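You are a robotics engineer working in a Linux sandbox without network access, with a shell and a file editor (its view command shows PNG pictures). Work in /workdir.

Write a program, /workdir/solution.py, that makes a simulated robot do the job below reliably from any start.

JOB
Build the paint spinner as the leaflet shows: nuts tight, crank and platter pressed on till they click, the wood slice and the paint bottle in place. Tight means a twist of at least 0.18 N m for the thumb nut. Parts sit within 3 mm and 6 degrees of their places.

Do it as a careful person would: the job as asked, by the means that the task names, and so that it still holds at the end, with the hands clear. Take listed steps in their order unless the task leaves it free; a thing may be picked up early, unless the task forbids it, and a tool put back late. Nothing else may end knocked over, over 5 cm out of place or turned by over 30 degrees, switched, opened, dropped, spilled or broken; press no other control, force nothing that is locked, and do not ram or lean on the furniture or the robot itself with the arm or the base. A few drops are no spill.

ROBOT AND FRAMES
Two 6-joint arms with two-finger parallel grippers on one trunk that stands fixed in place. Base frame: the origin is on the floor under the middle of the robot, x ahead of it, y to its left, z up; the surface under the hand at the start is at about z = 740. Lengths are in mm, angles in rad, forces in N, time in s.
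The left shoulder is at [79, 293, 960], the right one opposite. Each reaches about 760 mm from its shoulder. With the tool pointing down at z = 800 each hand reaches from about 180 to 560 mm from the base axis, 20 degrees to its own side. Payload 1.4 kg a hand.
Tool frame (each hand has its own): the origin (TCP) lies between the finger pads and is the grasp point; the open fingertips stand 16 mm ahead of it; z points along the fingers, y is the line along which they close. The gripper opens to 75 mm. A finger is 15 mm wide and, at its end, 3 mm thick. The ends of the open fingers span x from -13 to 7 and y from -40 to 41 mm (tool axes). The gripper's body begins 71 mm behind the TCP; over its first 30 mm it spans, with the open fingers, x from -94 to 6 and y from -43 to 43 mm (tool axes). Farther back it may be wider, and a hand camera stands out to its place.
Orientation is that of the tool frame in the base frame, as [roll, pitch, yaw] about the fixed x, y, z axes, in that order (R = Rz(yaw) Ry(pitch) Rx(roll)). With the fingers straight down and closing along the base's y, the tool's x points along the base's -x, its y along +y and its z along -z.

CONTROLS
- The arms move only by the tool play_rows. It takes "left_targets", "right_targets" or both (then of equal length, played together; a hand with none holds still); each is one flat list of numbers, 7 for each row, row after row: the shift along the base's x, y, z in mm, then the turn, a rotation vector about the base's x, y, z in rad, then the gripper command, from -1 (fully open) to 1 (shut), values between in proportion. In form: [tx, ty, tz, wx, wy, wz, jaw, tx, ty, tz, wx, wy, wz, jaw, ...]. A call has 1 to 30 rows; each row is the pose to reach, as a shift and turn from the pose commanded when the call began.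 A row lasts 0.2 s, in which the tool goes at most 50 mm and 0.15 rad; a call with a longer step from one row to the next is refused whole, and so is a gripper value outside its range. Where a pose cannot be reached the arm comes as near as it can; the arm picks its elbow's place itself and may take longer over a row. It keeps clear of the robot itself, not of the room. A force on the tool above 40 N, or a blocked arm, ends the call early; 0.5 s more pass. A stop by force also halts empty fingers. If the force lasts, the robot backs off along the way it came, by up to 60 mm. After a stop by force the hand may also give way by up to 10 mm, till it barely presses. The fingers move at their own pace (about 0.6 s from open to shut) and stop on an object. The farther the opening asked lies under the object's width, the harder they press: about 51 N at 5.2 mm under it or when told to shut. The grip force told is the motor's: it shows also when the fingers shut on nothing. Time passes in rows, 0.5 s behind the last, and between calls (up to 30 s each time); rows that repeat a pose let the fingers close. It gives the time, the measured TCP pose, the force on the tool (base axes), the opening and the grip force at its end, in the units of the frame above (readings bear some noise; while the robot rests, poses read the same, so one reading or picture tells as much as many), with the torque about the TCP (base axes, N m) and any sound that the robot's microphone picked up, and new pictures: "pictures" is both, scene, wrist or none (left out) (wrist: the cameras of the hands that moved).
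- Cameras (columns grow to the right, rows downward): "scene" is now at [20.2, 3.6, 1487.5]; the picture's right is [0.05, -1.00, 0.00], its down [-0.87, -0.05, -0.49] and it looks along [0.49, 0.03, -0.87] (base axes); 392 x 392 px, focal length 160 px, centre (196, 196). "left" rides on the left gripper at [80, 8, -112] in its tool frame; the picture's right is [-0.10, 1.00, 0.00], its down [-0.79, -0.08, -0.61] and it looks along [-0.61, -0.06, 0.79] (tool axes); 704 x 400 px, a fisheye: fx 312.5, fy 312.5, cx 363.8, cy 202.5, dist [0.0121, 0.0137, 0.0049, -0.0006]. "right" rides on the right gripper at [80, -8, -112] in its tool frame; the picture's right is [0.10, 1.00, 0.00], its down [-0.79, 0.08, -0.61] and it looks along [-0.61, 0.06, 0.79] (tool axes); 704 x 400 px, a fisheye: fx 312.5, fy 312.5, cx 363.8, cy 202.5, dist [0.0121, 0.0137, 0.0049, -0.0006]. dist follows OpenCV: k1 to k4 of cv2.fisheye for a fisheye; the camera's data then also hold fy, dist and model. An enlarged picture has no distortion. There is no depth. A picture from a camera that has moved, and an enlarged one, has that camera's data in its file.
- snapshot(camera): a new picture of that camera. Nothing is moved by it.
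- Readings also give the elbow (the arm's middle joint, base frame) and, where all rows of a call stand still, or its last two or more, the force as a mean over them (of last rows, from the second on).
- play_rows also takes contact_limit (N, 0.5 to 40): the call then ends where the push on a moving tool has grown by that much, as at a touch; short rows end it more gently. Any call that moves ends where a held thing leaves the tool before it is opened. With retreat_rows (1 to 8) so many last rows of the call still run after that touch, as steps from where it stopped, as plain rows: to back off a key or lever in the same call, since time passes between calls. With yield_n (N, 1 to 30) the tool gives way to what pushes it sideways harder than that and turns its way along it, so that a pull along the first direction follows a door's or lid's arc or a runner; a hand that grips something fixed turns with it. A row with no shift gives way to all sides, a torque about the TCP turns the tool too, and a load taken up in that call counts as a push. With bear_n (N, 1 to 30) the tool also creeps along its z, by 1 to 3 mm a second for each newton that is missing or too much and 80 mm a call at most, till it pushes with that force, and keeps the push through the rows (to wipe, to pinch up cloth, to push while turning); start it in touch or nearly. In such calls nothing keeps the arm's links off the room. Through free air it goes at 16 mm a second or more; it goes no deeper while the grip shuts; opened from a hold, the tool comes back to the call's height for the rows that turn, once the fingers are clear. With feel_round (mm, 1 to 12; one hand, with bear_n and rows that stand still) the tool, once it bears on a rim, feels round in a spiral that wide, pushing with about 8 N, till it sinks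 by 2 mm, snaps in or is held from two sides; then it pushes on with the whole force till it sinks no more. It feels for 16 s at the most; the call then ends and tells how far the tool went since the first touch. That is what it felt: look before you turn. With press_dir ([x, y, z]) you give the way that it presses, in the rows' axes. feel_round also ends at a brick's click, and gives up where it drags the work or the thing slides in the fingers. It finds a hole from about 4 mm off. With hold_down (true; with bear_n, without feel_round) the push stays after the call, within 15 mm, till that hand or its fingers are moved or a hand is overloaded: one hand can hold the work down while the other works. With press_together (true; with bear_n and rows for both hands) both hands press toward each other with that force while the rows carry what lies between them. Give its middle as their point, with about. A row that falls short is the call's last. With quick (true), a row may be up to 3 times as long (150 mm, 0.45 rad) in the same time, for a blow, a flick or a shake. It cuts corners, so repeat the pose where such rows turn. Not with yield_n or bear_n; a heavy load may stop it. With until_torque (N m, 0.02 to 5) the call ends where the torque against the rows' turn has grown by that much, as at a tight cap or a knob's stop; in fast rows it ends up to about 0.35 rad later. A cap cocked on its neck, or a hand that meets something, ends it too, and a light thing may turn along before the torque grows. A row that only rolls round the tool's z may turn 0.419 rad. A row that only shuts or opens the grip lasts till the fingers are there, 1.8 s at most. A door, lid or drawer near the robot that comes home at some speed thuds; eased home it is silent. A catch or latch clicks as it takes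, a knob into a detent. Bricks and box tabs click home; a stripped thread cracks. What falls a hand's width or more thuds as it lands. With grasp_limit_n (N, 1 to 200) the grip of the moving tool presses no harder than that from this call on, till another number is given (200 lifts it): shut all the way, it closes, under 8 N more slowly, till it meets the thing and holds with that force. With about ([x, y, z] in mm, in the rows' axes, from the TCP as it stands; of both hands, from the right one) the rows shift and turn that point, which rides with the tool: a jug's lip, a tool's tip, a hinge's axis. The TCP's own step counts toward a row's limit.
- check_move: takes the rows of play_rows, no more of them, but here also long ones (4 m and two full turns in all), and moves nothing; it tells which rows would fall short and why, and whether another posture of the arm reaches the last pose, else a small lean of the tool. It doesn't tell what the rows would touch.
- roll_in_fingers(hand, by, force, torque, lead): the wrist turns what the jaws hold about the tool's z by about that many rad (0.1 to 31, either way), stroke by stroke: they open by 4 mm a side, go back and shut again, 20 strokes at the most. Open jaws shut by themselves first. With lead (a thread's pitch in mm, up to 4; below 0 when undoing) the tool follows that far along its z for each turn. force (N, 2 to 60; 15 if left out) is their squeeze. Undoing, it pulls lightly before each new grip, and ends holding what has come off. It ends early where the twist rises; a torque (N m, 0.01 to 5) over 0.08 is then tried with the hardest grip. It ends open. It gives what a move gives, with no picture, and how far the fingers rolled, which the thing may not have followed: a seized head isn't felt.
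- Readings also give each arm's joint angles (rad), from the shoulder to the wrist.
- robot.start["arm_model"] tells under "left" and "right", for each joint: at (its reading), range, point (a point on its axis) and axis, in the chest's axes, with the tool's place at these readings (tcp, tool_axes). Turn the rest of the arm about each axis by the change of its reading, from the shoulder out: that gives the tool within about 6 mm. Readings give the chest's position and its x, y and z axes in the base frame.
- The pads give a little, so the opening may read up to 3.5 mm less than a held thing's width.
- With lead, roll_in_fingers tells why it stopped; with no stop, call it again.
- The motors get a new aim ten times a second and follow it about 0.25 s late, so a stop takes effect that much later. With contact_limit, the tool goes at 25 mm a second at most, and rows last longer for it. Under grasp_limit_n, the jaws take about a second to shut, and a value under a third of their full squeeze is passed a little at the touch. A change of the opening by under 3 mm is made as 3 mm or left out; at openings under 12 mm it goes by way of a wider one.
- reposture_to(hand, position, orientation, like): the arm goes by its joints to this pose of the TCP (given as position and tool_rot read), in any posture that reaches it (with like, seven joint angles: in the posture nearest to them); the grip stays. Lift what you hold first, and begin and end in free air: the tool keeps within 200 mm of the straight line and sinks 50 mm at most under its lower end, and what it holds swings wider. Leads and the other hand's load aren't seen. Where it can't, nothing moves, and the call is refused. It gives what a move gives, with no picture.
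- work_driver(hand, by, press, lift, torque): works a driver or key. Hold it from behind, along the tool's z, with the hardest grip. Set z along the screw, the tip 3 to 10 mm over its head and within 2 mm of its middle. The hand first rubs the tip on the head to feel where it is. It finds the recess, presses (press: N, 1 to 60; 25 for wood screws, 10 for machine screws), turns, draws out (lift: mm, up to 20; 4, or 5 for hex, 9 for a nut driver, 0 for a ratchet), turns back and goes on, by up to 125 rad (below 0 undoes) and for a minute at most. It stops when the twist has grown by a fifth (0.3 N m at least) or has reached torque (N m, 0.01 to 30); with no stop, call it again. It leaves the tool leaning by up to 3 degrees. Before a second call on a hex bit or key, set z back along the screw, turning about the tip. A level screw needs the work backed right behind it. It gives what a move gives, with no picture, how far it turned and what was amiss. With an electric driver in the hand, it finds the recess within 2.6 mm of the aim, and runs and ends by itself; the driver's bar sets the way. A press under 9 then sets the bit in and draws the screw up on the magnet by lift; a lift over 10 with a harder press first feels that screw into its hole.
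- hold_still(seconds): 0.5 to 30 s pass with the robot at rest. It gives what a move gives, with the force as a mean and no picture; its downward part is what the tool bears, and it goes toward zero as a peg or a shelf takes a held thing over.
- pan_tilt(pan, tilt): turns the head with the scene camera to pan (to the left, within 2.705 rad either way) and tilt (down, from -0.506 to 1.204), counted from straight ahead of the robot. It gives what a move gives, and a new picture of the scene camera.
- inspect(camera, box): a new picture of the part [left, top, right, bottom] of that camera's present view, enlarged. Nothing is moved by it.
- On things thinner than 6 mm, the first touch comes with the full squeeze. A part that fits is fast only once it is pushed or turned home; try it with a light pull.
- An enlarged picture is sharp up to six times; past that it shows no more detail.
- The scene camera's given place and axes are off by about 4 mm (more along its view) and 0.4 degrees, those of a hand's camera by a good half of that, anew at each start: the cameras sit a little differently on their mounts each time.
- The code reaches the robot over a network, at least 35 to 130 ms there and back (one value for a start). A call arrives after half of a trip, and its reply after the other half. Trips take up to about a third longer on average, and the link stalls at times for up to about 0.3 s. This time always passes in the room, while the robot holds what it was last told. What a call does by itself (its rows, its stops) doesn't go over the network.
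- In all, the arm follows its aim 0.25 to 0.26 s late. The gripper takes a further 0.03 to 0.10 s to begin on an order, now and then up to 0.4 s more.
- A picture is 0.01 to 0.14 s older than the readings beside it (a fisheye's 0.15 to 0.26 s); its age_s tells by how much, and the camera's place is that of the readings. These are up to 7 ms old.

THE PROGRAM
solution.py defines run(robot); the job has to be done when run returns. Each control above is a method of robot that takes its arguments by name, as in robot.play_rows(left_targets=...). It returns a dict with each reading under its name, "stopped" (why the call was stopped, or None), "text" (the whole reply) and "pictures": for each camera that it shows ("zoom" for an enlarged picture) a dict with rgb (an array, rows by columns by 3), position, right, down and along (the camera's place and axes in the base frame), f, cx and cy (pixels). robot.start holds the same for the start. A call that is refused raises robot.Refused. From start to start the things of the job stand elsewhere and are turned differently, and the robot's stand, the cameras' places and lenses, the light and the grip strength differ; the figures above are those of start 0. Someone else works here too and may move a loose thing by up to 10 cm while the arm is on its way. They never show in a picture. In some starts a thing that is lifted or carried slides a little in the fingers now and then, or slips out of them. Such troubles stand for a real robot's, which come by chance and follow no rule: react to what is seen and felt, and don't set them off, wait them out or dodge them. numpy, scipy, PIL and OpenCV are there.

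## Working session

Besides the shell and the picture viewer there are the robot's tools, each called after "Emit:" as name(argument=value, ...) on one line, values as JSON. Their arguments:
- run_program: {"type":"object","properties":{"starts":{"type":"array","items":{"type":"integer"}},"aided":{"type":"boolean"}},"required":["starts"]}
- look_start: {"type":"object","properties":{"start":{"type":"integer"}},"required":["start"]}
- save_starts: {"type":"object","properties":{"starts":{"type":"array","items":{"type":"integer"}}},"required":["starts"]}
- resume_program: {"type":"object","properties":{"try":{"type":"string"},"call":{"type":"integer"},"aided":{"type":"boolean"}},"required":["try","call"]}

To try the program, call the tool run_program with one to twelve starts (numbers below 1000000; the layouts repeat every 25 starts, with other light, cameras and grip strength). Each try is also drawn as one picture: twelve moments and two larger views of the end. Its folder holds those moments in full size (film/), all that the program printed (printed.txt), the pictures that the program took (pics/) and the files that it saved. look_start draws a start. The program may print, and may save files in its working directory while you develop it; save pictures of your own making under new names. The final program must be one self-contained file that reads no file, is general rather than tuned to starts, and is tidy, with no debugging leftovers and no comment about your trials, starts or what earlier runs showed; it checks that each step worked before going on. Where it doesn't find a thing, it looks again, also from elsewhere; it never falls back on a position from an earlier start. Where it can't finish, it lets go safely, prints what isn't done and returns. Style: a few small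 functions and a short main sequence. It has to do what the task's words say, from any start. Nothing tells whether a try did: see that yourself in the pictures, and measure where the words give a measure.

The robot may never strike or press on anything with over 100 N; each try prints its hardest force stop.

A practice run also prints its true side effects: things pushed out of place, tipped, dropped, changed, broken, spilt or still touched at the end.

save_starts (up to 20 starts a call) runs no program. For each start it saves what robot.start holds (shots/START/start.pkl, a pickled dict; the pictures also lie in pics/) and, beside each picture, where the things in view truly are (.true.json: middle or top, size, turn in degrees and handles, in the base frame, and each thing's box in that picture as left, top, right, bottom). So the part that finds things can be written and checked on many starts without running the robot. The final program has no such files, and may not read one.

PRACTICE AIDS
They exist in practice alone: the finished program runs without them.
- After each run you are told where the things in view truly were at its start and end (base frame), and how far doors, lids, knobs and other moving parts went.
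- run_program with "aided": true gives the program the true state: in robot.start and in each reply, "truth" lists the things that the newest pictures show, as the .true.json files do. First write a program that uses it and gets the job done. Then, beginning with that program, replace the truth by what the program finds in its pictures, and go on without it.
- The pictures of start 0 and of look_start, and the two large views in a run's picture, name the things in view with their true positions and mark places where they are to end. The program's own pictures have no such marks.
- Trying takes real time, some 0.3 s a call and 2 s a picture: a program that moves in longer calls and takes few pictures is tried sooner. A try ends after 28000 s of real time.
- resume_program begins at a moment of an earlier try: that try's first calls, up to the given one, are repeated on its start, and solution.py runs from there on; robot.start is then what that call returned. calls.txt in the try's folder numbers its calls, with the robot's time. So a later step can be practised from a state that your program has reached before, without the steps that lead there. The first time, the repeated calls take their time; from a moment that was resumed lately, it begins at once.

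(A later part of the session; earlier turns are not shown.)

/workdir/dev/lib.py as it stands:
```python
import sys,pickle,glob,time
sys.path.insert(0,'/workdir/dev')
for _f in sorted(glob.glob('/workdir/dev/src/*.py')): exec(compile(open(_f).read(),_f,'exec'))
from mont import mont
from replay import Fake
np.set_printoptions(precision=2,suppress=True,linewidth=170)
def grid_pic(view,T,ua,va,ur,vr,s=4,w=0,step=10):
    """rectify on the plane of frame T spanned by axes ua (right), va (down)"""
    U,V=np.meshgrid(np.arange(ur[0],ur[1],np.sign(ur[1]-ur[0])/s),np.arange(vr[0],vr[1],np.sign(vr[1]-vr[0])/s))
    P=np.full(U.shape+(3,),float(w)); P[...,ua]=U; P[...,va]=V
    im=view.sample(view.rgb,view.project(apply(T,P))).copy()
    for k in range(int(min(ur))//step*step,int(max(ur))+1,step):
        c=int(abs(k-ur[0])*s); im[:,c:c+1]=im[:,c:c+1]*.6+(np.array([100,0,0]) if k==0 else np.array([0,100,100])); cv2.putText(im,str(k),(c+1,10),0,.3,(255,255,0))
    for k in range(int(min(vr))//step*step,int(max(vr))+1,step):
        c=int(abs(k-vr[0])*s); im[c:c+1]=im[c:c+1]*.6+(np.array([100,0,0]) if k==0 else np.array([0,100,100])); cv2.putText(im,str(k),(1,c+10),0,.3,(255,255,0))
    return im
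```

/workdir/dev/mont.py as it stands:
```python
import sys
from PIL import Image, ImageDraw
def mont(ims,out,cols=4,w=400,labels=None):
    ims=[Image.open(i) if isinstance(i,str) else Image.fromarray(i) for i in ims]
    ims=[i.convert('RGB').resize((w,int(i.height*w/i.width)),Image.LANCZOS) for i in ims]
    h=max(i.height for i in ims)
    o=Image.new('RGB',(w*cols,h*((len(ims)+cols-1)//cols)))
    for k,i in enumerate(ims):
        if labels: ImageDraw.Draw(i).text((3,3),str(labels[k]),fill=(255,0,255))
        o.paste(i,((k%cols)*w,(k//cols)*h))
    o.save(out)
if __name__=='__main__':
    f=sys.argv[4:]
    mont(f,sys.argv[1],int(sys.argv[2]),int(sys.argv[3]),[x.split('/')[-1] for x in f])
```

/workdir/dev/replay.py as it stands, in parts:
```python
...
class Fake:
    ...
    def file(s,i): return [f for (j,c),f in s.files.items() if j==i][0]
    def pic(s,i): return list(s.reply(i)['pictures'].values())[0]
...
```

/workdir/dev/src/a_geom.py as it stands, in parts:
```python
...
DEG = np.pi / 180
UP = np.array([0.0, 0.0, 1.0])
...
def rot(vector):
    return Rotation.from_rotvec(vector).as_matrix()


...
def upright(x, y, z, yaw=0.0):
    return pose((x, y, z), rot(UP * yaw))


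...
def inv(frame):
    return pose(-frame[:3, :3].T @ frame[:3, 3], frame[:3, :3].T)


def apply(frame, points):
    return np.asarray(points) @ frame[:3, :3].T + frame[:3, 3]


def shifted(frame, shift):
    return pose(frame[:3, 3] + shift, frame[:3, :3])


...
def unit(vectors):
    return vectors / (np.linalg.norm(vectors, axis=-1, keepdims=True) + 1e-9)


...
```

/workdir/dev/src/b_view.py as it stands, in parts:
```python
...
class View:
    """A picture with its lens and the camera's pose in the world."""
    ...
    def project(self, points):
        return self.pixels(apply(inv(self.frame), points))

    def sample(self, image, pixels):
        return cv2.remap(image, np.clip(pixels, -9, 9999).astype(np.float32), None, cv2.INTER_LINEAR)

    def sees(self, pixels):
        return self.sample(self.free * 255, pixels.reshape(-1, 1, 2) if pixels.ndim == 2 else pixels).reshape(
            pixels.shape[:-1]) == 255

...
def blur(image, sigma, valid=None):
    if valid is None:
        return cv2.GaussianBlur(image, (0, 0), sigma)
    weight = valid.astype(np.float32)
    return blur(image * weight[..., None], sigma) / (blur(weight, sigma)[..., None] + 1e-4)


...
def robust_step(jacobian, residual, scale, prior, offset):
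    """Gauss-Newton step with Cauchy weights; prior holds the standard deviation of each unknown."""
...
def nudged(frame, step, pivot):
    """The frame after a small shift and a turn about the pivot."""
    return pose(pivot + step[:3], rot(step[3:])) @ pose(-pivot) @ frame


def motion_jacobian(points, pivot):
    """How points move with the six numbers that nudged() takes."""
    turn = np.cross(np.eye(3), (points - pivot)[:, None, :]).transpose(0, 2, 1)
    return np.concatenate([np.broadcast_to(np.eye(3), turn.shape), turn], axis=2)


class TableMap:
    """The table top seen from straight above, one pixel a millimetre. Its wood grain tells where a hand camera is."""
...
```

View /tmp/z.png

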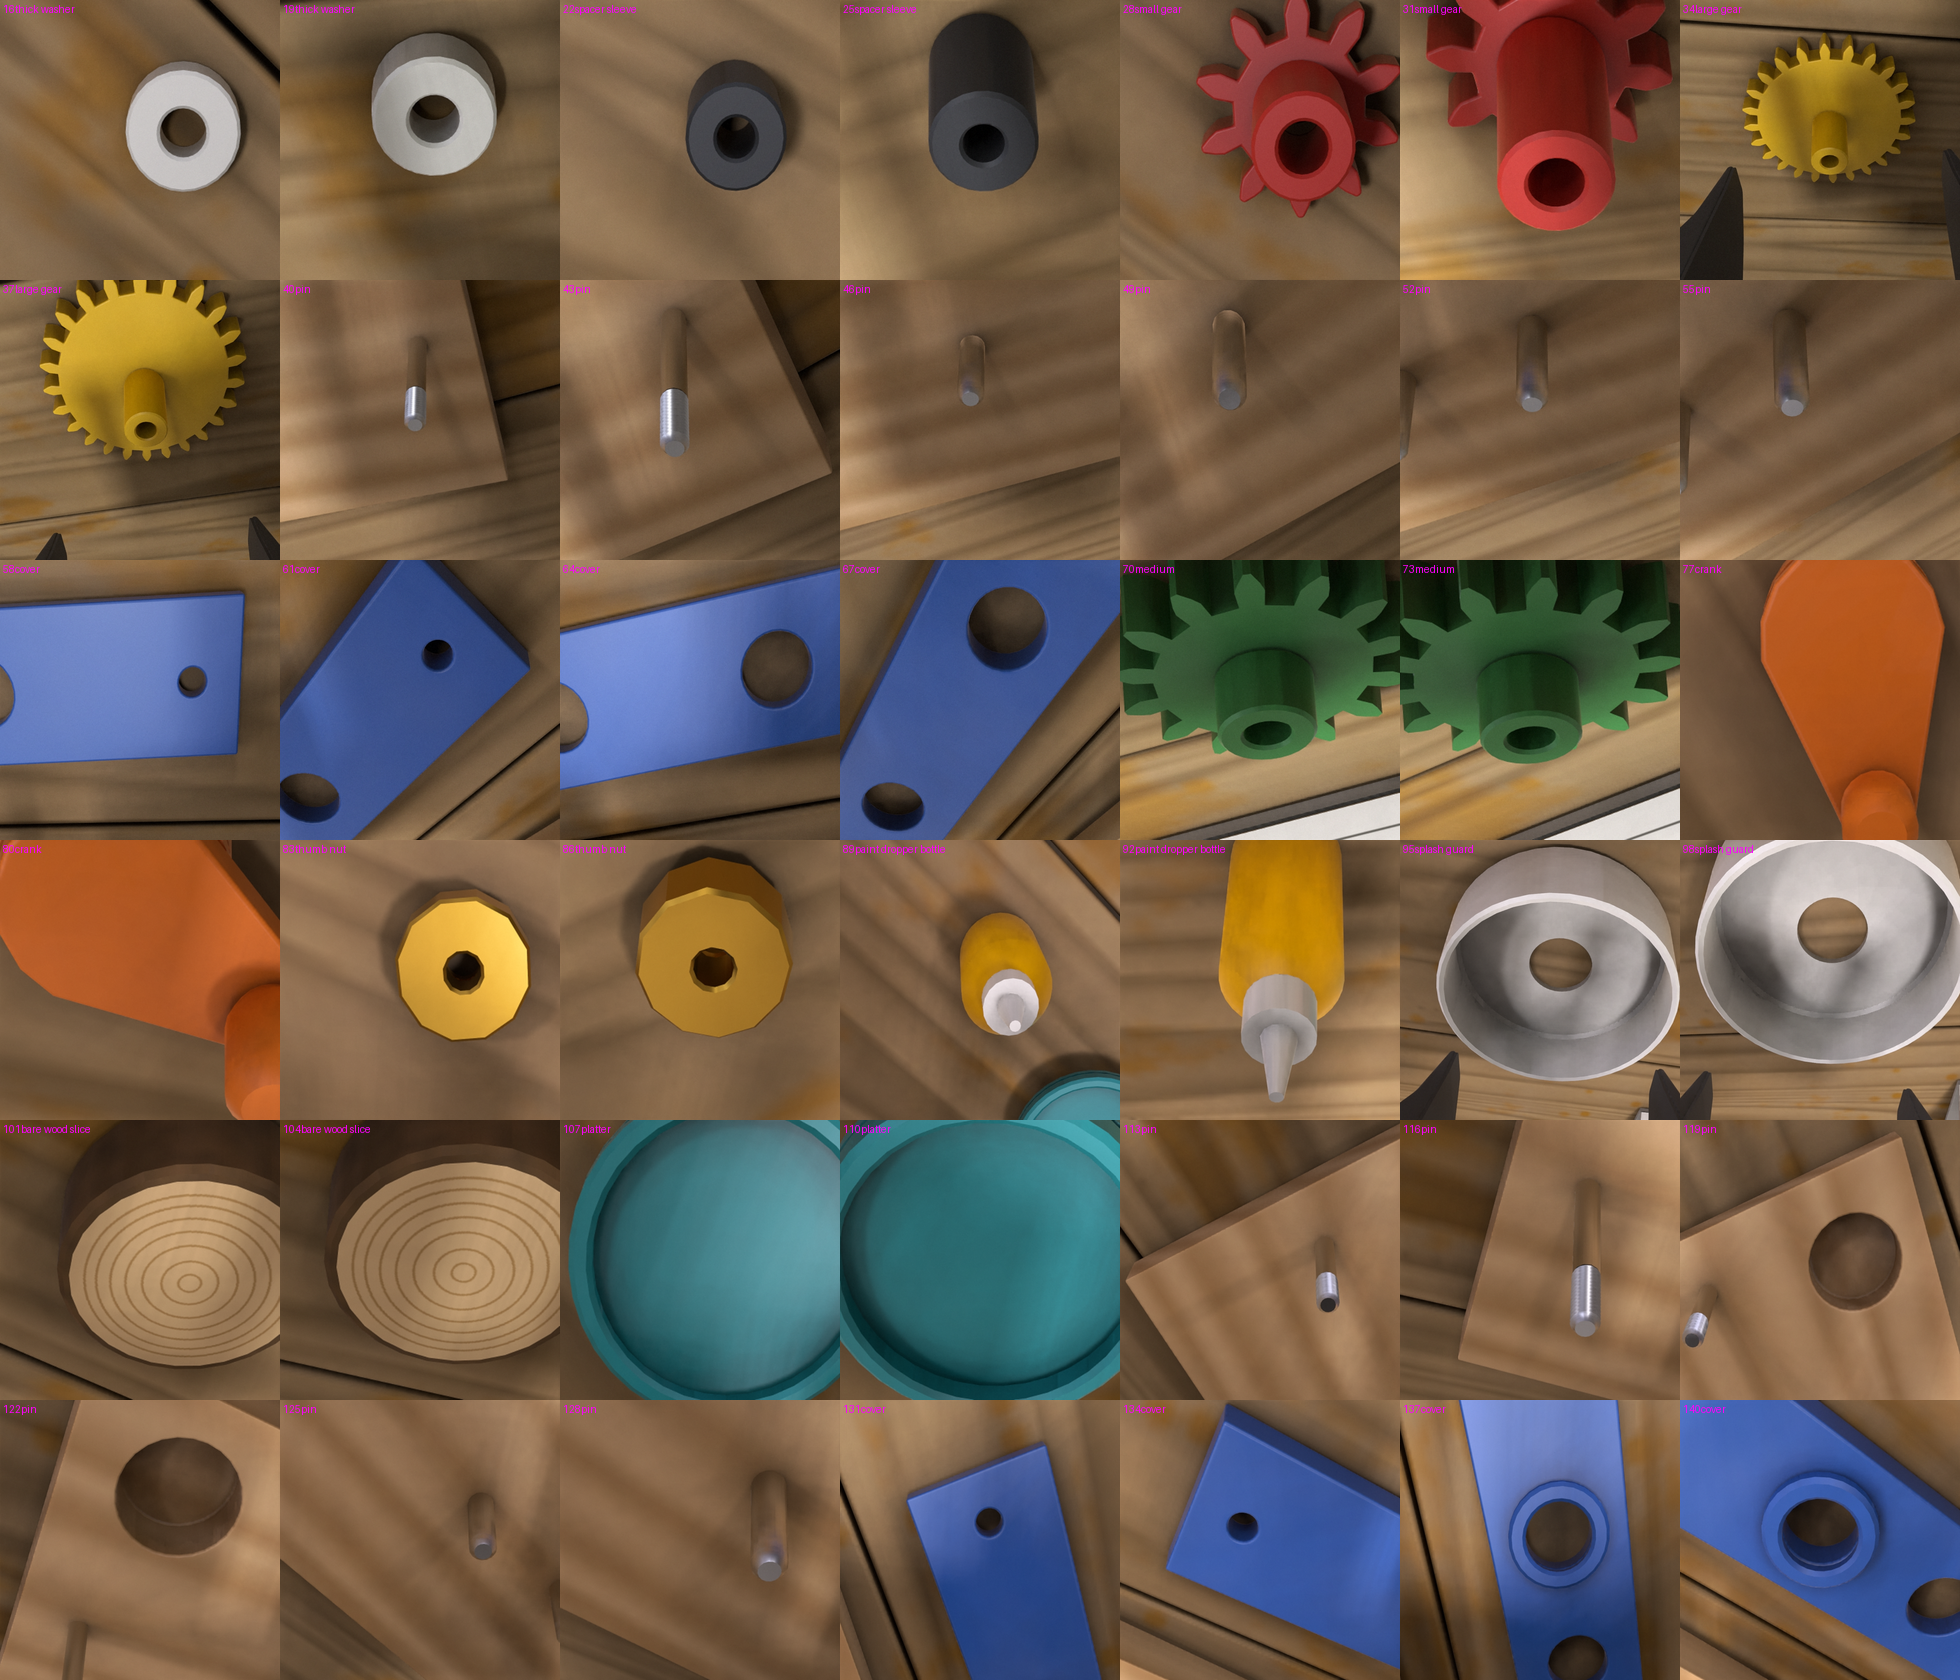

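View /workdir/pics/leaf.png

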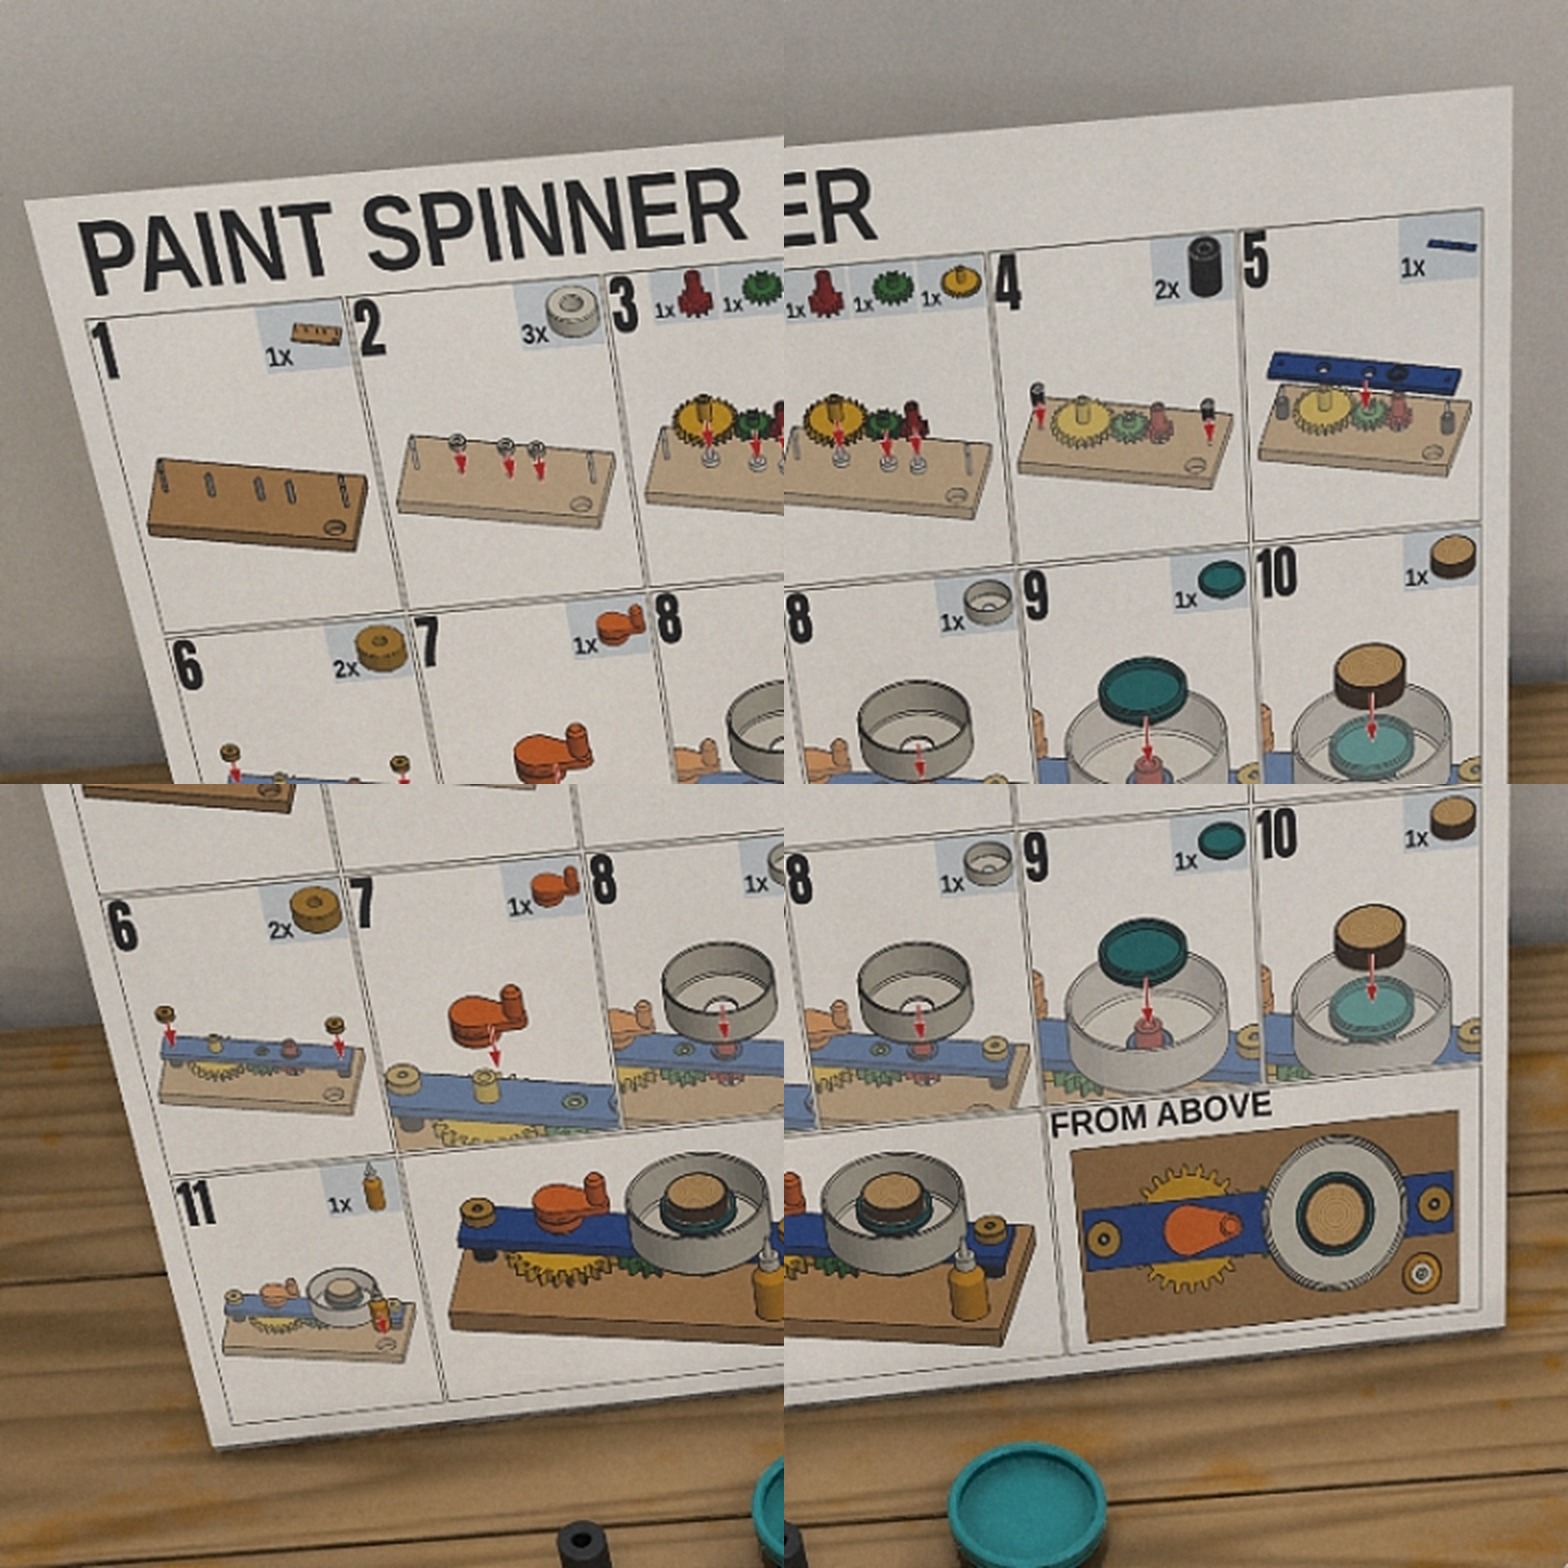

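```bash
cd /workdir; cat solution.py | sed -n '/^def run/,/^# ==== dev/p' | head -80; python -c "
exec(open('dev/lib.py').read())
F=Fake('runs/008_start4')
fx=[n for n in F.notes if n[0]=='fix']
mont([F.file(n[1]) for n in fx[8:14]+fx[32:38]],'/tmp/w.png',cols=3,w=600,labels=[str(n[1]) for n in fx[8:14]+fx[32:38]])
"
```

```text
def run(robot):
    rig = setup(robot)
    T = {}
    for t in robot.start["truth"]: T.setdefault(t["name"], t)
    b = T["spinner base"]; B = upright(*b["centre"][:2], 740, b["yaw"]*DEG)
    c = T["gear cover"]; C = upright(*c["centre"][:2], 740, c["yaw"]*DEG)
    spots = {"left": [(n, T[n]["centre"]) for n in ["thick washer", "spacer sleeve", "small gear", "large gear"]] + [("pin", apply(B, [x, 15, 35])) for x in (-122, -60, 10)] + [("cover", apply(C, [x, 0, 6])) for x in (-110, -40)] + [("medium", T["medium gear"]["centre"])],
             "right": [(n, T[n]["centre"]) for n in ["crank", "thumb nut", "paint dropper bottle", "splash guard", "bare wood slice"]] + [("platter", [480, -220, 750])] + [("pin", apply(B, [x, y, 25])) for x, y in ((122, 15), (112, -40), (50, 15))] + [("cover", apply(C, [x, 0, 6])) for x in (110, 40)]}
    for side, a in rig.arms.items():
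        for name, p in spots[side]:
            p = np.array(p, float); d = p - SHOULDER[side]; az = np.arctan2(d[1], d[0]); r = np.hypot(*d[:2])
            for dh, tilt in [(0.6, 0), (-0.2, 25*DEG)]:
                tilt = max(tilt, (r-490)/4*DEG) ; dh = dh if r < 500 else dh/3
                R = tool_rotation(az+dh, tilt); 
                # part on the ray 20 degrees before the fingertips
                ray = R @ unit(np.array([-0.25, 0, 1.0]))
                cam = p - ray * (215 if tilt < 0.2 else 170)
                goal = pose(cam - R @ [80, 0, -112], R)
                goal = a.above(goal, 835)
                a.travel(goal, height=870) ; v = fix(rig, a)
                u = v.project(p); h = 55 if name in ("large gear", "splash guard", "paint dropper bottle", "pin", "cover") else 36
                if name in ("large gear", "splash guard"): h = 95
                u[1] = max(u[1], h); z = a.zoom([u[0]-h, u[1]-h, u[0]+h, u[1]+h]); NOTES.append(("zoom", len(LOGGED.log)-1, name, z.frame, p))
                print(side, name, a.tool()[:3,3]-goal[:3,3], a.slip, a.twist/DEG, rig.map.quality, u)
        rig.park(a)
    a = rig.arms["left"]
    for width in (75, 0):
      for roll in (0, 1.57):
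        a.jaw = 1 - width/37.5
        a.travel(pose((520, 150, 1230), tool_rotation(-0.3, 2.0) @ rot([0, 0, roll])))
        w = View(rig.call("pan_tilt", pan=0.3, tilt=0.6)["pictures"]["scene"])
        u = w.project(apply(a.tool(), [0, 0, -60]))
        u = u.clip(56, 335); rig.call("inspect", camera="scene", box=[u[0]-55, u[1]-55, u[0]+55, u[1]+55]); NOTES.append(("grip", len(LOGGED.log)-1, a.tool()))
        u = w.project(apply(a.tool(), [0, 0, -10]))
        rig.call("inspect", camera="scene", box=[u[0]-22, u[1]-22, u[0]+22, u[1]+22]); NOTES.append(("grip", len(LOGGED.log)-1, a.tool()))


# ==== development only
def run(robot):
    global LOGGED
    LOGGED = _Logged(robot)
    t = _time.time()
    try:
        _run(LOGGED)
    except Exception:
        print(_tb.format_exc())
    finally:
        _pickle.dump((LOGGED.log, NOTES), open("log.pkl", "wb"))
        print("real time %.0f, cpu %.0f" % (_time.time() - t, _time.process_time()))
```

View /tmp/w.png

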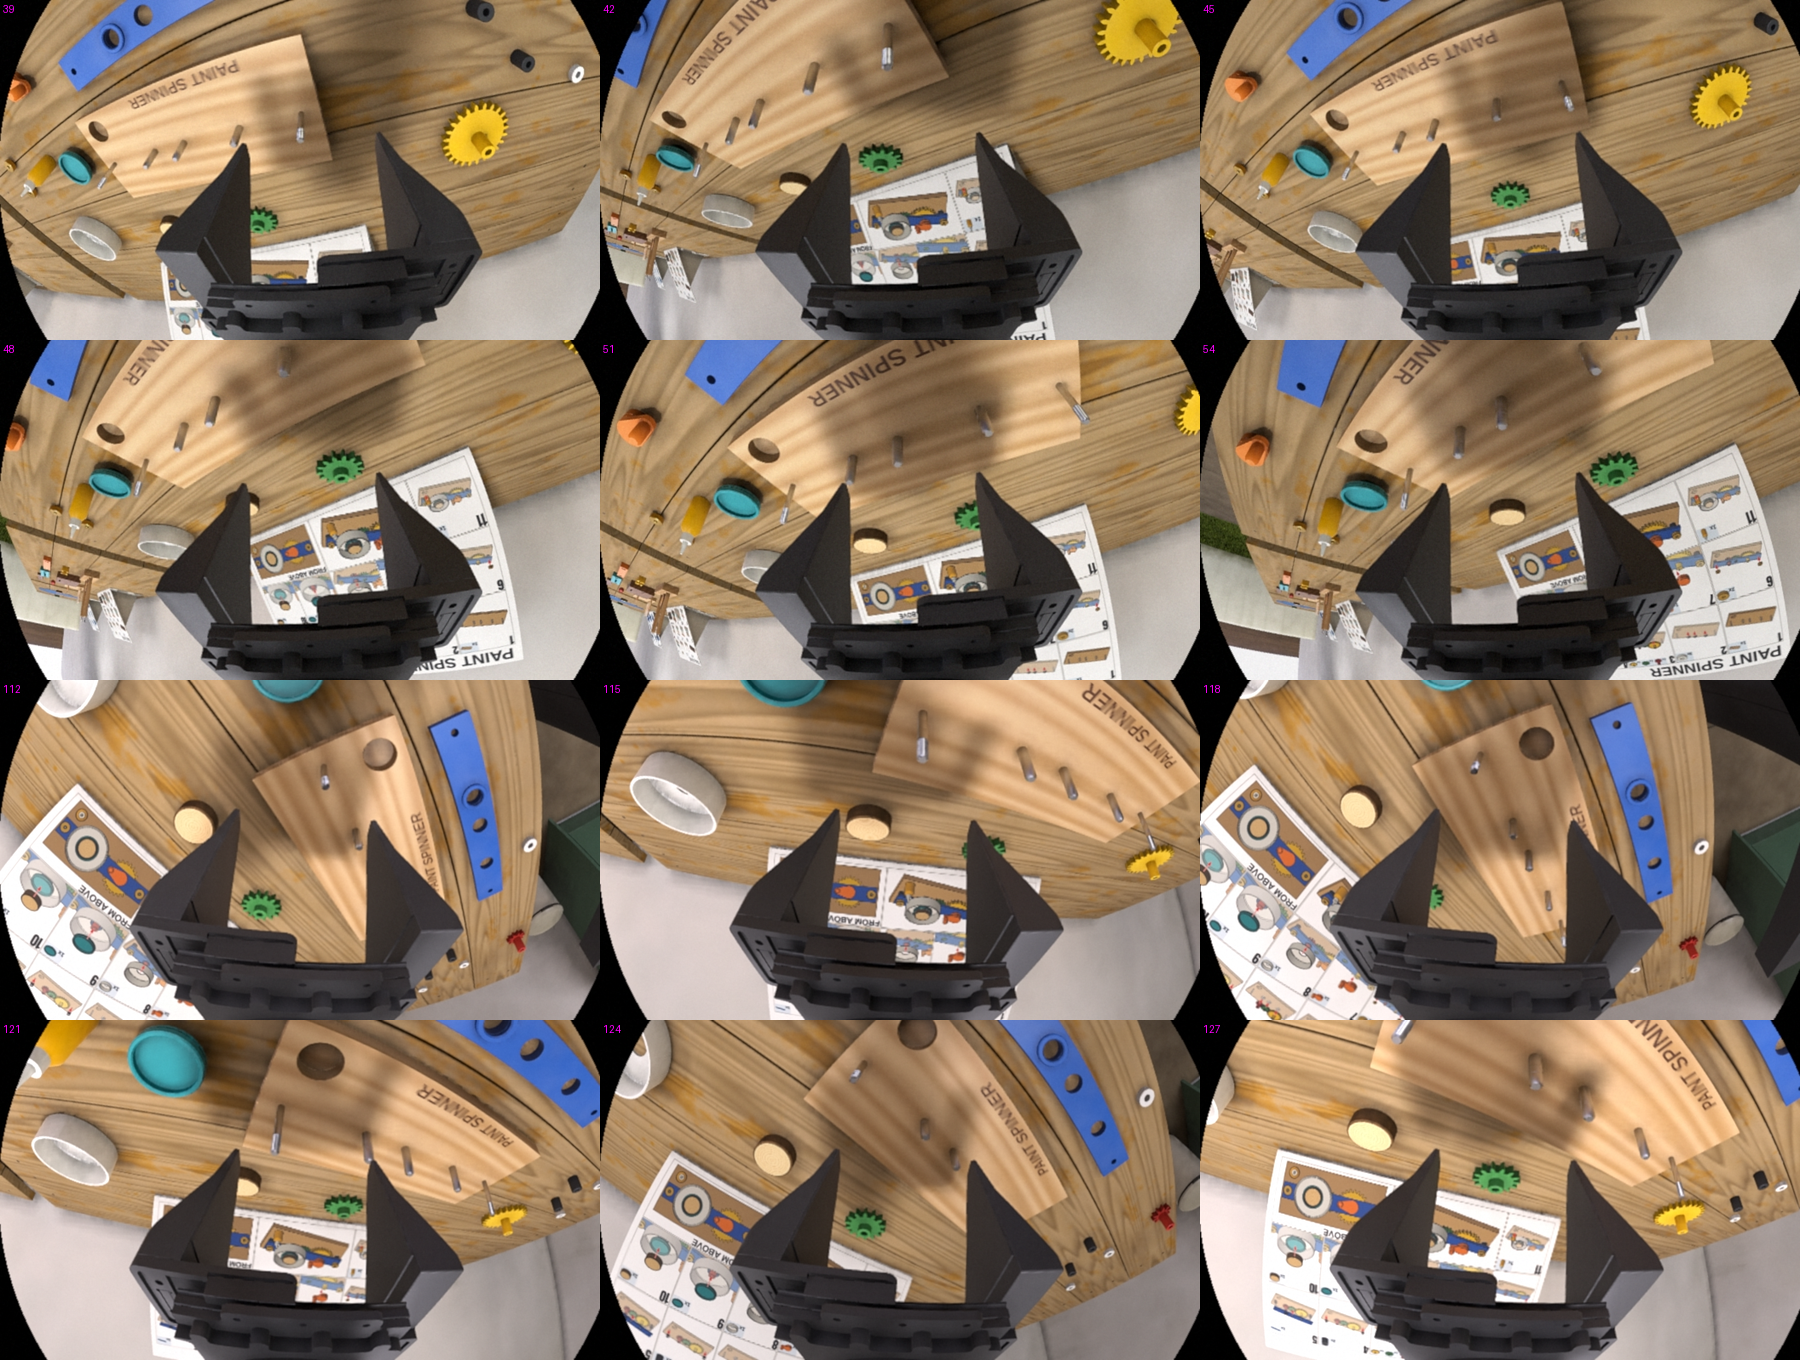

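```bash
cd /workdir; cat > /tmp/m1.py <<'E'
exec(open('dev/lib.py').read())
exec(open('dev/exp2.py').read().split('def setup')[0])
F=Fake('runs/008_start4')
print([(i,e[0]) for i,e in enumerate(F.log[:17])])
tiles=[View(F.pic(i)) for i,e in enumerate(F.log[:15]) if e[0]=='inspect']
M=TableMap(tiles)
cv2.imwrite('/tmp/map.png',np.clip(M.rgb,0,255).astype(np.uint8)[::-1,::-1,::-1])
print(tiles[0].frame)
E
python /tmp/m1.py
```

```text
[(0, 'start'), (1, 'play_rows'), (2, 'play_rows'), (3, 'pan_tilt'), (4, 'inspect'), (5, 'inspect'), (6, 'inspect'), (7, 'inspect'), (8, 'inspect'), (9, 'inspect'), (10, 'inspect'), (11, 'inspect'), (12, 'inspect'), (13, 'inspect'), (14, 'play_rows'), (15, 'snapshot'), (16, 'inspect')]
[[  -0.     -0.84    0.54   24.2 ]
 [  -1.      0.     -0.     -0.1 ]
 [   0.     -0.54   -0.84 1491.6 ]
 [   0.      0.      0.      1.  ]]
```

View /tmp/map.png

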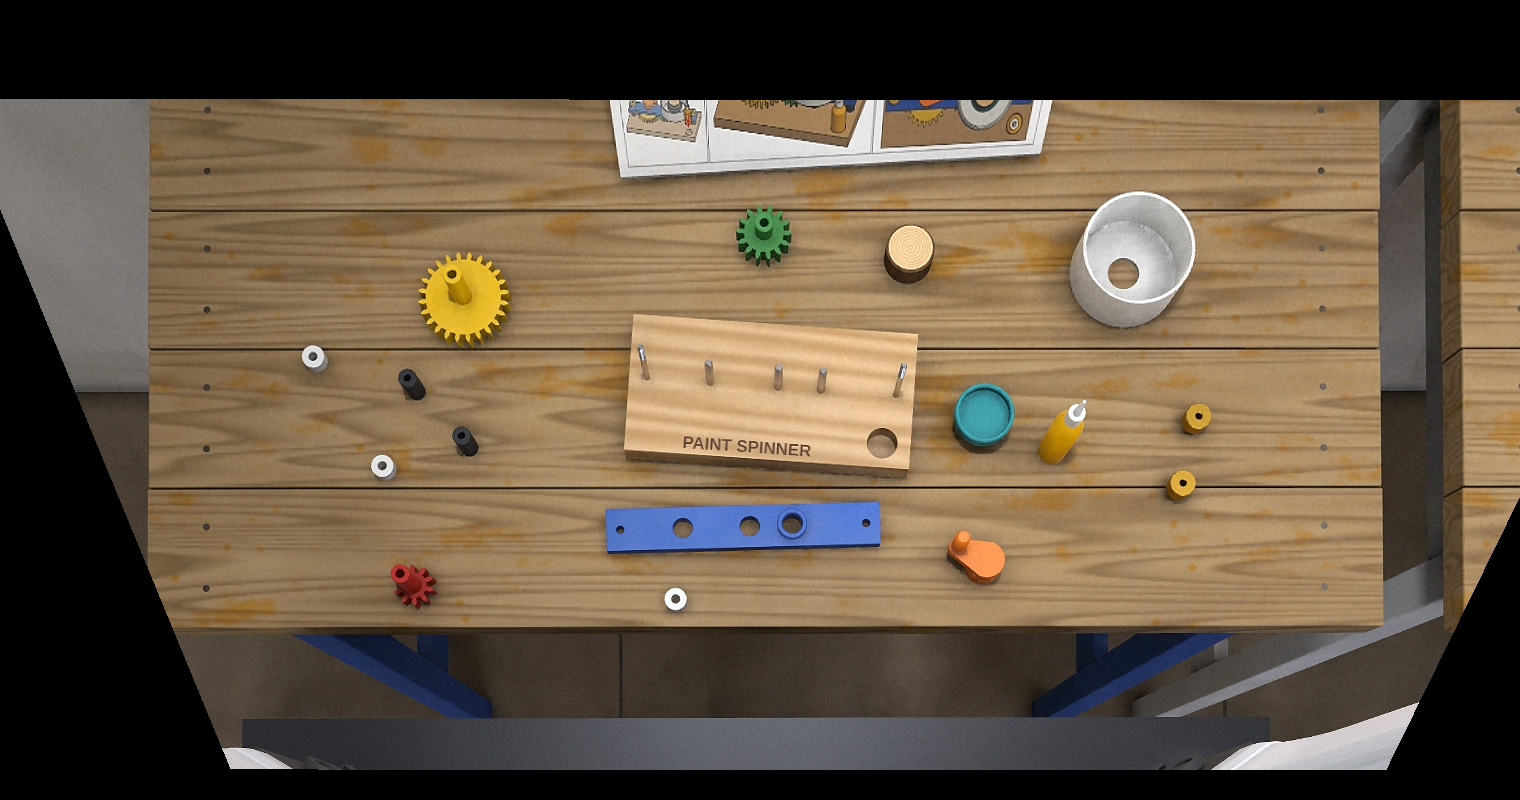

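```bash
cd /workdir; cat > dev/src/c_shape.py <<'E'


# ---------------------------------------------------------------- shapes, and fitting them to pictures

def circle(radius, x=0.0, y=0.0):
    turns = np.arange(48) * np.pi / 24
    return np.c_[x + radius * np.cos(turns), y + radius * np.sin(turns)]


def rectangle(length, width, x=0.0, y=0.0):
    return np.array([[1, -1], [1, 1], [-1, 1], [-1, -1]]) * [length / 2, width / 2] + [x, y]


def cog(teeth, *flank):
    """A gear's outline from one tooth flank, given as (radius, half thickness) from root to tip."""
    tooth = [(r, -w) for r, w in flank] + list(flank[::-1])
    return np.vstack([tooth @ rot(-UP * 2 * np.pi * k / teeth)[:2, :2] for k in range(teeth)])


class Layer:
    """An anticlockwise outline, less its holes, that stands between two heights."""

    CELL, BORDER = 0.25, 14

    def __init__(self, low, high, outline, *holes):
        self.low, self.high, self.loops = low, high, [outline] + [hole[::-1] for hole in holes]
        self.corner = outline.min(axis=0) - self.BORDER
        inside = np.zeros(np.int32((outline.max(axis=0) + self.BORDER - self.corner) / self.CELL) + 1, np.uint8)
        cv2.fillPoly(inside, [np.int32((loop - self.corner)[:, ::-1] / self.CELL * 8) for loop in self.loops], 1, shift=3)
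        self.flat = self.CELL * (cv2.distanceTransform(1 - inside, cv2.DIST_L2, 5) - cv2.distanceTransform(inside, cv2.DIST_L2, 5))

    def distance(self, points):
        cell = np.clip(np.int32((points[..., :2] - self.corner) / self.CELL + 0.5), 0, np.array(self.flat.shape) - 1)
        return np.maximum(self.flat[cell[..., 0], cell[..., 1]],
                          np.maximum(self.low - points[..., 2], points[..., 2] - self.high))

    def edges(self, eye, spacing):
        """Rows of point, tangent and outward direction along the rims and down the outline as seen from eye."""
        rows = []
        for loop in self.loops:
            sides = np.roll(loop, -1, axis=0) - loop
            ends = np.r_[0, np.cumsum(np.linalg.norm(sides, axis=1))]
            along = np.arange(spacing / 2, ends[-1], spacing)
            k = np.searchsorted(ends, along) - 1
            out = np.c_[unit(sides)[:, ::-1] * [1, -1], 0 * ends[1:]]
            points = loop[k] + unit(sides[k]) * (along - ends[k])[:, None]
            for z in (self.high, self.low):
                rows.append(np.c_[points, 0 * k + z, unit(sides[k]), 0 * k, out[k] + UP])
            facing = ((eye[:2] - loop) * out[:, :2]).sum(axis=1) > 0
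            if loop is self.loops[0]:
                for k in np.flatnonzero(facing != np.roll(facing, 1)):
                    rows += [[[*loop[k], z, *UP, *unit(out[k] + out[k - 1])]]
                             for z in np.arange(self.low + spacing / 2, self.high, spacing)]
        return np.vstack(rows)


class Shape:
    def __init__(self, *layers):
        self.layers = layers
        self.height = max(layer.high for layer in layers)
        self.hull = np.vstack([np.c_[layer.loops[0], 0 * layer.loops[0][:, 0] + z]
                               for layer in layers for z in (layer.low, layer.high)])
        self.radius = np.linalg.norm(self.hull[:, :2], axis=1).max()

    def distance(self, points):
        return np.min([layer.distance(points) for layer in self.layers], axis=0)

    def edges(self, frame, view, others=(), spacing=1.5):
        """Points and tangents, in the shape's frame, of the edges that the view shows."""
        eye = apply(inv(frame), view.frame[:3, 3])
        rows = np.vstack([layer.edges(eye, spacing) for layer in self.layers])
        rows = rows[view.sees(view.project(apply(frame, rows[:, :3])))]
        lifted = rows[:, :3] + 0.4 * rows[:, 6:]
        rays = lifted[:, None] + unit(eye - lifted)[:, None] * np.cumsum(np.linspace(0.3, 5, 36))[:, None]
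        hidden = self.distance(rays).min(axis=1) < 0
        for other in others:
            hidden |= other.shape.distance(apply(inv(other.frame) @ frame, rays)).min(axis=1) < 0
        return rows[~hidden, :3], rows[~hidden, 3:6]


def edge_normals(view, points, tangents):
    pixels = view.project(points)
    return pixels, unit(view.project(points + 0.1 * tangents) - pixels)[:, ::-1] * [1, -1]


def tones(view, scale):
    """The picture smoothed for its scale in pixels a millimetre, with contrast alike in light and shade."""
    return np.log(blur(view.rgb.astype(np.float32), max(0.6, 0.15 * scale)) + 25)


def scale_at(view, frame):
    return view.focal / np.linalg.norm(frame[:3, 3] - view.frame[:3, 3])


def edge_directions(view, scale):
    """For each pixel the doubled angle of the edge there, as a vector as long as the edge is clear (0 to 1)."""
    gx, gy = (cv2.Scharr(tones(view, scale), cv2.CV_32F, *axis) / 32 * max(1, 0.3 * scale) for axis in ((1, 0), (0, 1)))
    xx, yy, xy = (gx * gx).sum(axis=2), (gy * gy).sum(axis=2), (gx * gy).sum(axis=2)
    return blur(np.dstack([xx - yy, 2 * xy]) / (xx + yy + 0.05 ** 2)[..., None], max(0.5, 0.3 * scale))


def search(view, shape, frame, reach, turns=(0.0,), others=(), directions=None):
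    """The best of the shape's level shifts and turns, and how well its edges match there."""
    if directions is None:
        directions = edge_directions(view, scale_at(view, frame))
    steps = np.arange(-reach, reach + 0.1, 1.0)
    shifts = np.array([(x, y, 0) for x in steps for y in steps])
    best = (-1.0, frame)
    for turn in turns:
        turned = frame @ upright(0, 0, 0, turn)
        points, tangents = shape.edges(turned, view, others, max(1.5, shape.radius / 25))
        if len(points) < 10:
            continue
        points = apply(turned, points)
        nx, ny = edge_normals(view, points, tangents @ turned[:3, :3].T)[1].T
        found = view.sample(directions, view.project(points + shifts[:, None]))
        scores = (found * np.c_[nx * nx - ny * ny, 2 * nx * ny]).sum(axis=2).mean(axis=1)
        if scores.max() > best[0]:
            best = scores.max(), shifted(turned, shifts[scores.argmax()])
    return best


def edge_misses(view, image, points, tangents, window):
    """How far, in mm across each edge, the picture shows it from where it is expected; how the miss changes as
    the point moves; and how clear the edge is."""
    pixels, normals = edge_normals(view, points, tangents)
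    change = np.stack([((view.project(points + 0.1 * axis) - pixels) * normals).sum(axis=1) * 10 for axis in np.eye(3)], 1)
    scale = np.linalg.norm(change, axis=1) + 1e-6
    across = np.arange(-16, 17) / 12 * window
    lines = pixels[:, None] + normals[:, None] * (scale[:, None] * across)[..., None]
    beside = (normals[:, ::-1] * [1, -1] * scale[:, None] * 0.4)[:, None]
    profile = sum(view.sample(image, lines + k * beside) for k in (-1, 0, 1)) / 3
    slope = np.linalg.norm(profile[:, 2:] - profile[:, :-2], axis=2) / (window / 6 * np.minimum(scale, 3.3))[:, None]
    slope *= np.maximum(1, scale / 3.3 / 4)[:, None] ** 0
    peaks = (slope[:, 1:-1] >= slope[:, 2:]) & (slope[:, 1:-1] > slope[:, :-2])
    k = (peaks * np.sqrt(slope[:, 1:-1]) * np.exp(-(across[2:-2] / window) ** 2)).argmax(axis=1)
    left, middle, right = (slope[np.arange(len(k)), k + n] for n in range(3))
    miss = across[k + 2] + window / 24 * np.clip((right - left) / (2 * middle - left - right + 1e-9), -1, 1)
    clear = middle ** 2 / (middle ** 2 + 0.03 ** 2) * peaks.any(axis=1) * view.sees(lines[np.arange(len(k)), k + 2])
    return miss, change / scale[:, None], clear


def refine(views, shape, frame, prior, others=(), windows=(2.0, 1.2, 0.8)):
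    """Fit the shape's edges; prior gives the freedom of shift and turn. Returns the pose and the share matched."""
    pivot, offset, share = frame[:3, 3], np.zeros(6), 0.0
    images = [tones(view, scale_at(view, frame)) for view in views]
    for window in windows:
        rows, misses, clears = [], [], []
        for view, image in zip(views, images):
            points, tangents = shape.edges(frame, view, others, 1.0)
            if len(points):
                points = apply(frame, points)
                miss, change, clear = edge_misses(view, image, points, tangents @ frame[:3, :3].T, window)
                rows.append((change[:, None] @ motion_jacobian(points, pivot))[:, 0] * np.sqrt(clear)[:, None])
                misses.append(miss * np.sqrt(clear))
                clears.append(clear)
        if not rows:
            return frame, 0.0
        step, weight, _ = robust_step(np.vstack(rows), np.concatenate(misses), 0.1 + 0.15 * window, np.array(prior), offset)
        frame, offset, share = nudged(frame, step, pivot), offset + step, np.mean(weight * np.concatenate(clears))
    return frame, share


ON_TABLE = (1.0, 1.0, 1e-4, 1e-6, 1e-6, 0.05)
E
cat >> dev/lib.py <<'E'
def draw(view,shape,frame,im=None,col=(255,0,255),others=(),k=1,spacing=1.0):
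    if im is None: im=cv2.resize(view.rgb,None,fx=k,fy=k,interpolation=cv2.INTER_CUBIC)
    p,t=shape.edges(frame,view,others,spacing)
    if len(p):
        for u in (view.project(apply(frame,p))+.5)*k-.5: cv2.circle(im,tuple(np.int32(u*8)),8,col,-1,cv2.LINE_AA,3)
    return im
def save(im,f='/tmp/o.png'): cv2.imwrite(f,np.clip(im,0,255).astype(np.uint8)[...,::-1])
E
cat > /tmp/m2.py <<'E'
exec(open('dev/lib.py').read())
F=Fake('runs/008_start4')
Z={}
for n in F.notes:
    if n[0]=='zoom':
        v=View(F.pic(n[1])); v.frame=n[3]; Z[n[1]]=(v,n[4])
def tri(pairs):
    A=np.zeros((3,3)); b=np.zeros(3); R=[]
    for i,u,w in pairs:
        v=Z[i][0]; d=unit(v.frame[:3,:3]@np.r_[(np.array([u,w])-v.centre)/v.focal,1]); P=np.eye(3)-np.outer(d,d); A+=P; b+=P@v.frame[:3,3]; R.append((P,v.frame[:3,3]))
    x=np.linalg.solve(A,b); return x,max(np.linalg.norm(P@(x-e)) for P,e in R)
k=704/280
def m(i,x,y):
    j=list(Z).index(i); return (i,(x-280*(j%7))*k,(y-280*(j//7))*k)
B=upright(505,-15,740,-94*DEG)
for name,p in dict(studL=[m(40,415,424),m(43,675,447)],axL=[m(46,971,398),m(49,1230,398)],axM=[m(52,1532,404),m(55,1792,407)],studR=[m(113,1328,1304),m(116,1585,1327),m(119,1692,1339)],axS=[m(125,483,1551),m(128,769,1570)],
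   cornerL=[m(40,507,480),m(43,831,473)],cornerR=[m(113,1127,1280),m(116,1459,1358)],well=[m(119,1855,1261),m(122,178,1496)],washer=[m(16,182,132),m(19,434,118)],sleeve=[m(22,736,137),m(25,983,143)],small=[m(28,1304,146),m(31,1556,181)],nut=[m(83,463,971),m(86,713,969)]).items():
    x,e=tri(p); print(name,x,apply(inv(B),x),round(e,2))
E
python /tmp/m2.py
```

```text
studL [509.38 110.65 802.3 ] [-125.65   -4.4    62.3 ] 0.11
axL [505.86  48.78 786.14] [-63.68  -3.59  46.14] 0.32
axM [500.43 -17.33 787.11] [ 2.64 -4.4  47.11] 0.01
studR [ 492.6  -132.37  800.92] [117.95  -4.18  60.92] 0.67
axS [493.79 -62.37 791.76] [48.04 -7.88 51.76] 0.64
cornerL [570.45 123.8  760.8 ] [-143.03   55.61   20.8 ] 0.13
cornerR [ 551.97 -153.9   758.23] [135.28  56.54  18.23] 0.41
well [ 445.54 -119.23  756.88] [108.12 -52.05  16.88] 0.36
washer [429.63 374.09 747.84] [-382.89 -102.33    7.84] 0.04
sleeve [452.75 290.29 760.91] [-300.9   -73.42   20.91] 0.73
small [310.31 342.12 778.26] [-342.67 -219.13   38.26] 0.06
nut [ 475.65 -431.38  753.48] [417.42  -0.24  13.48] 0.22
```

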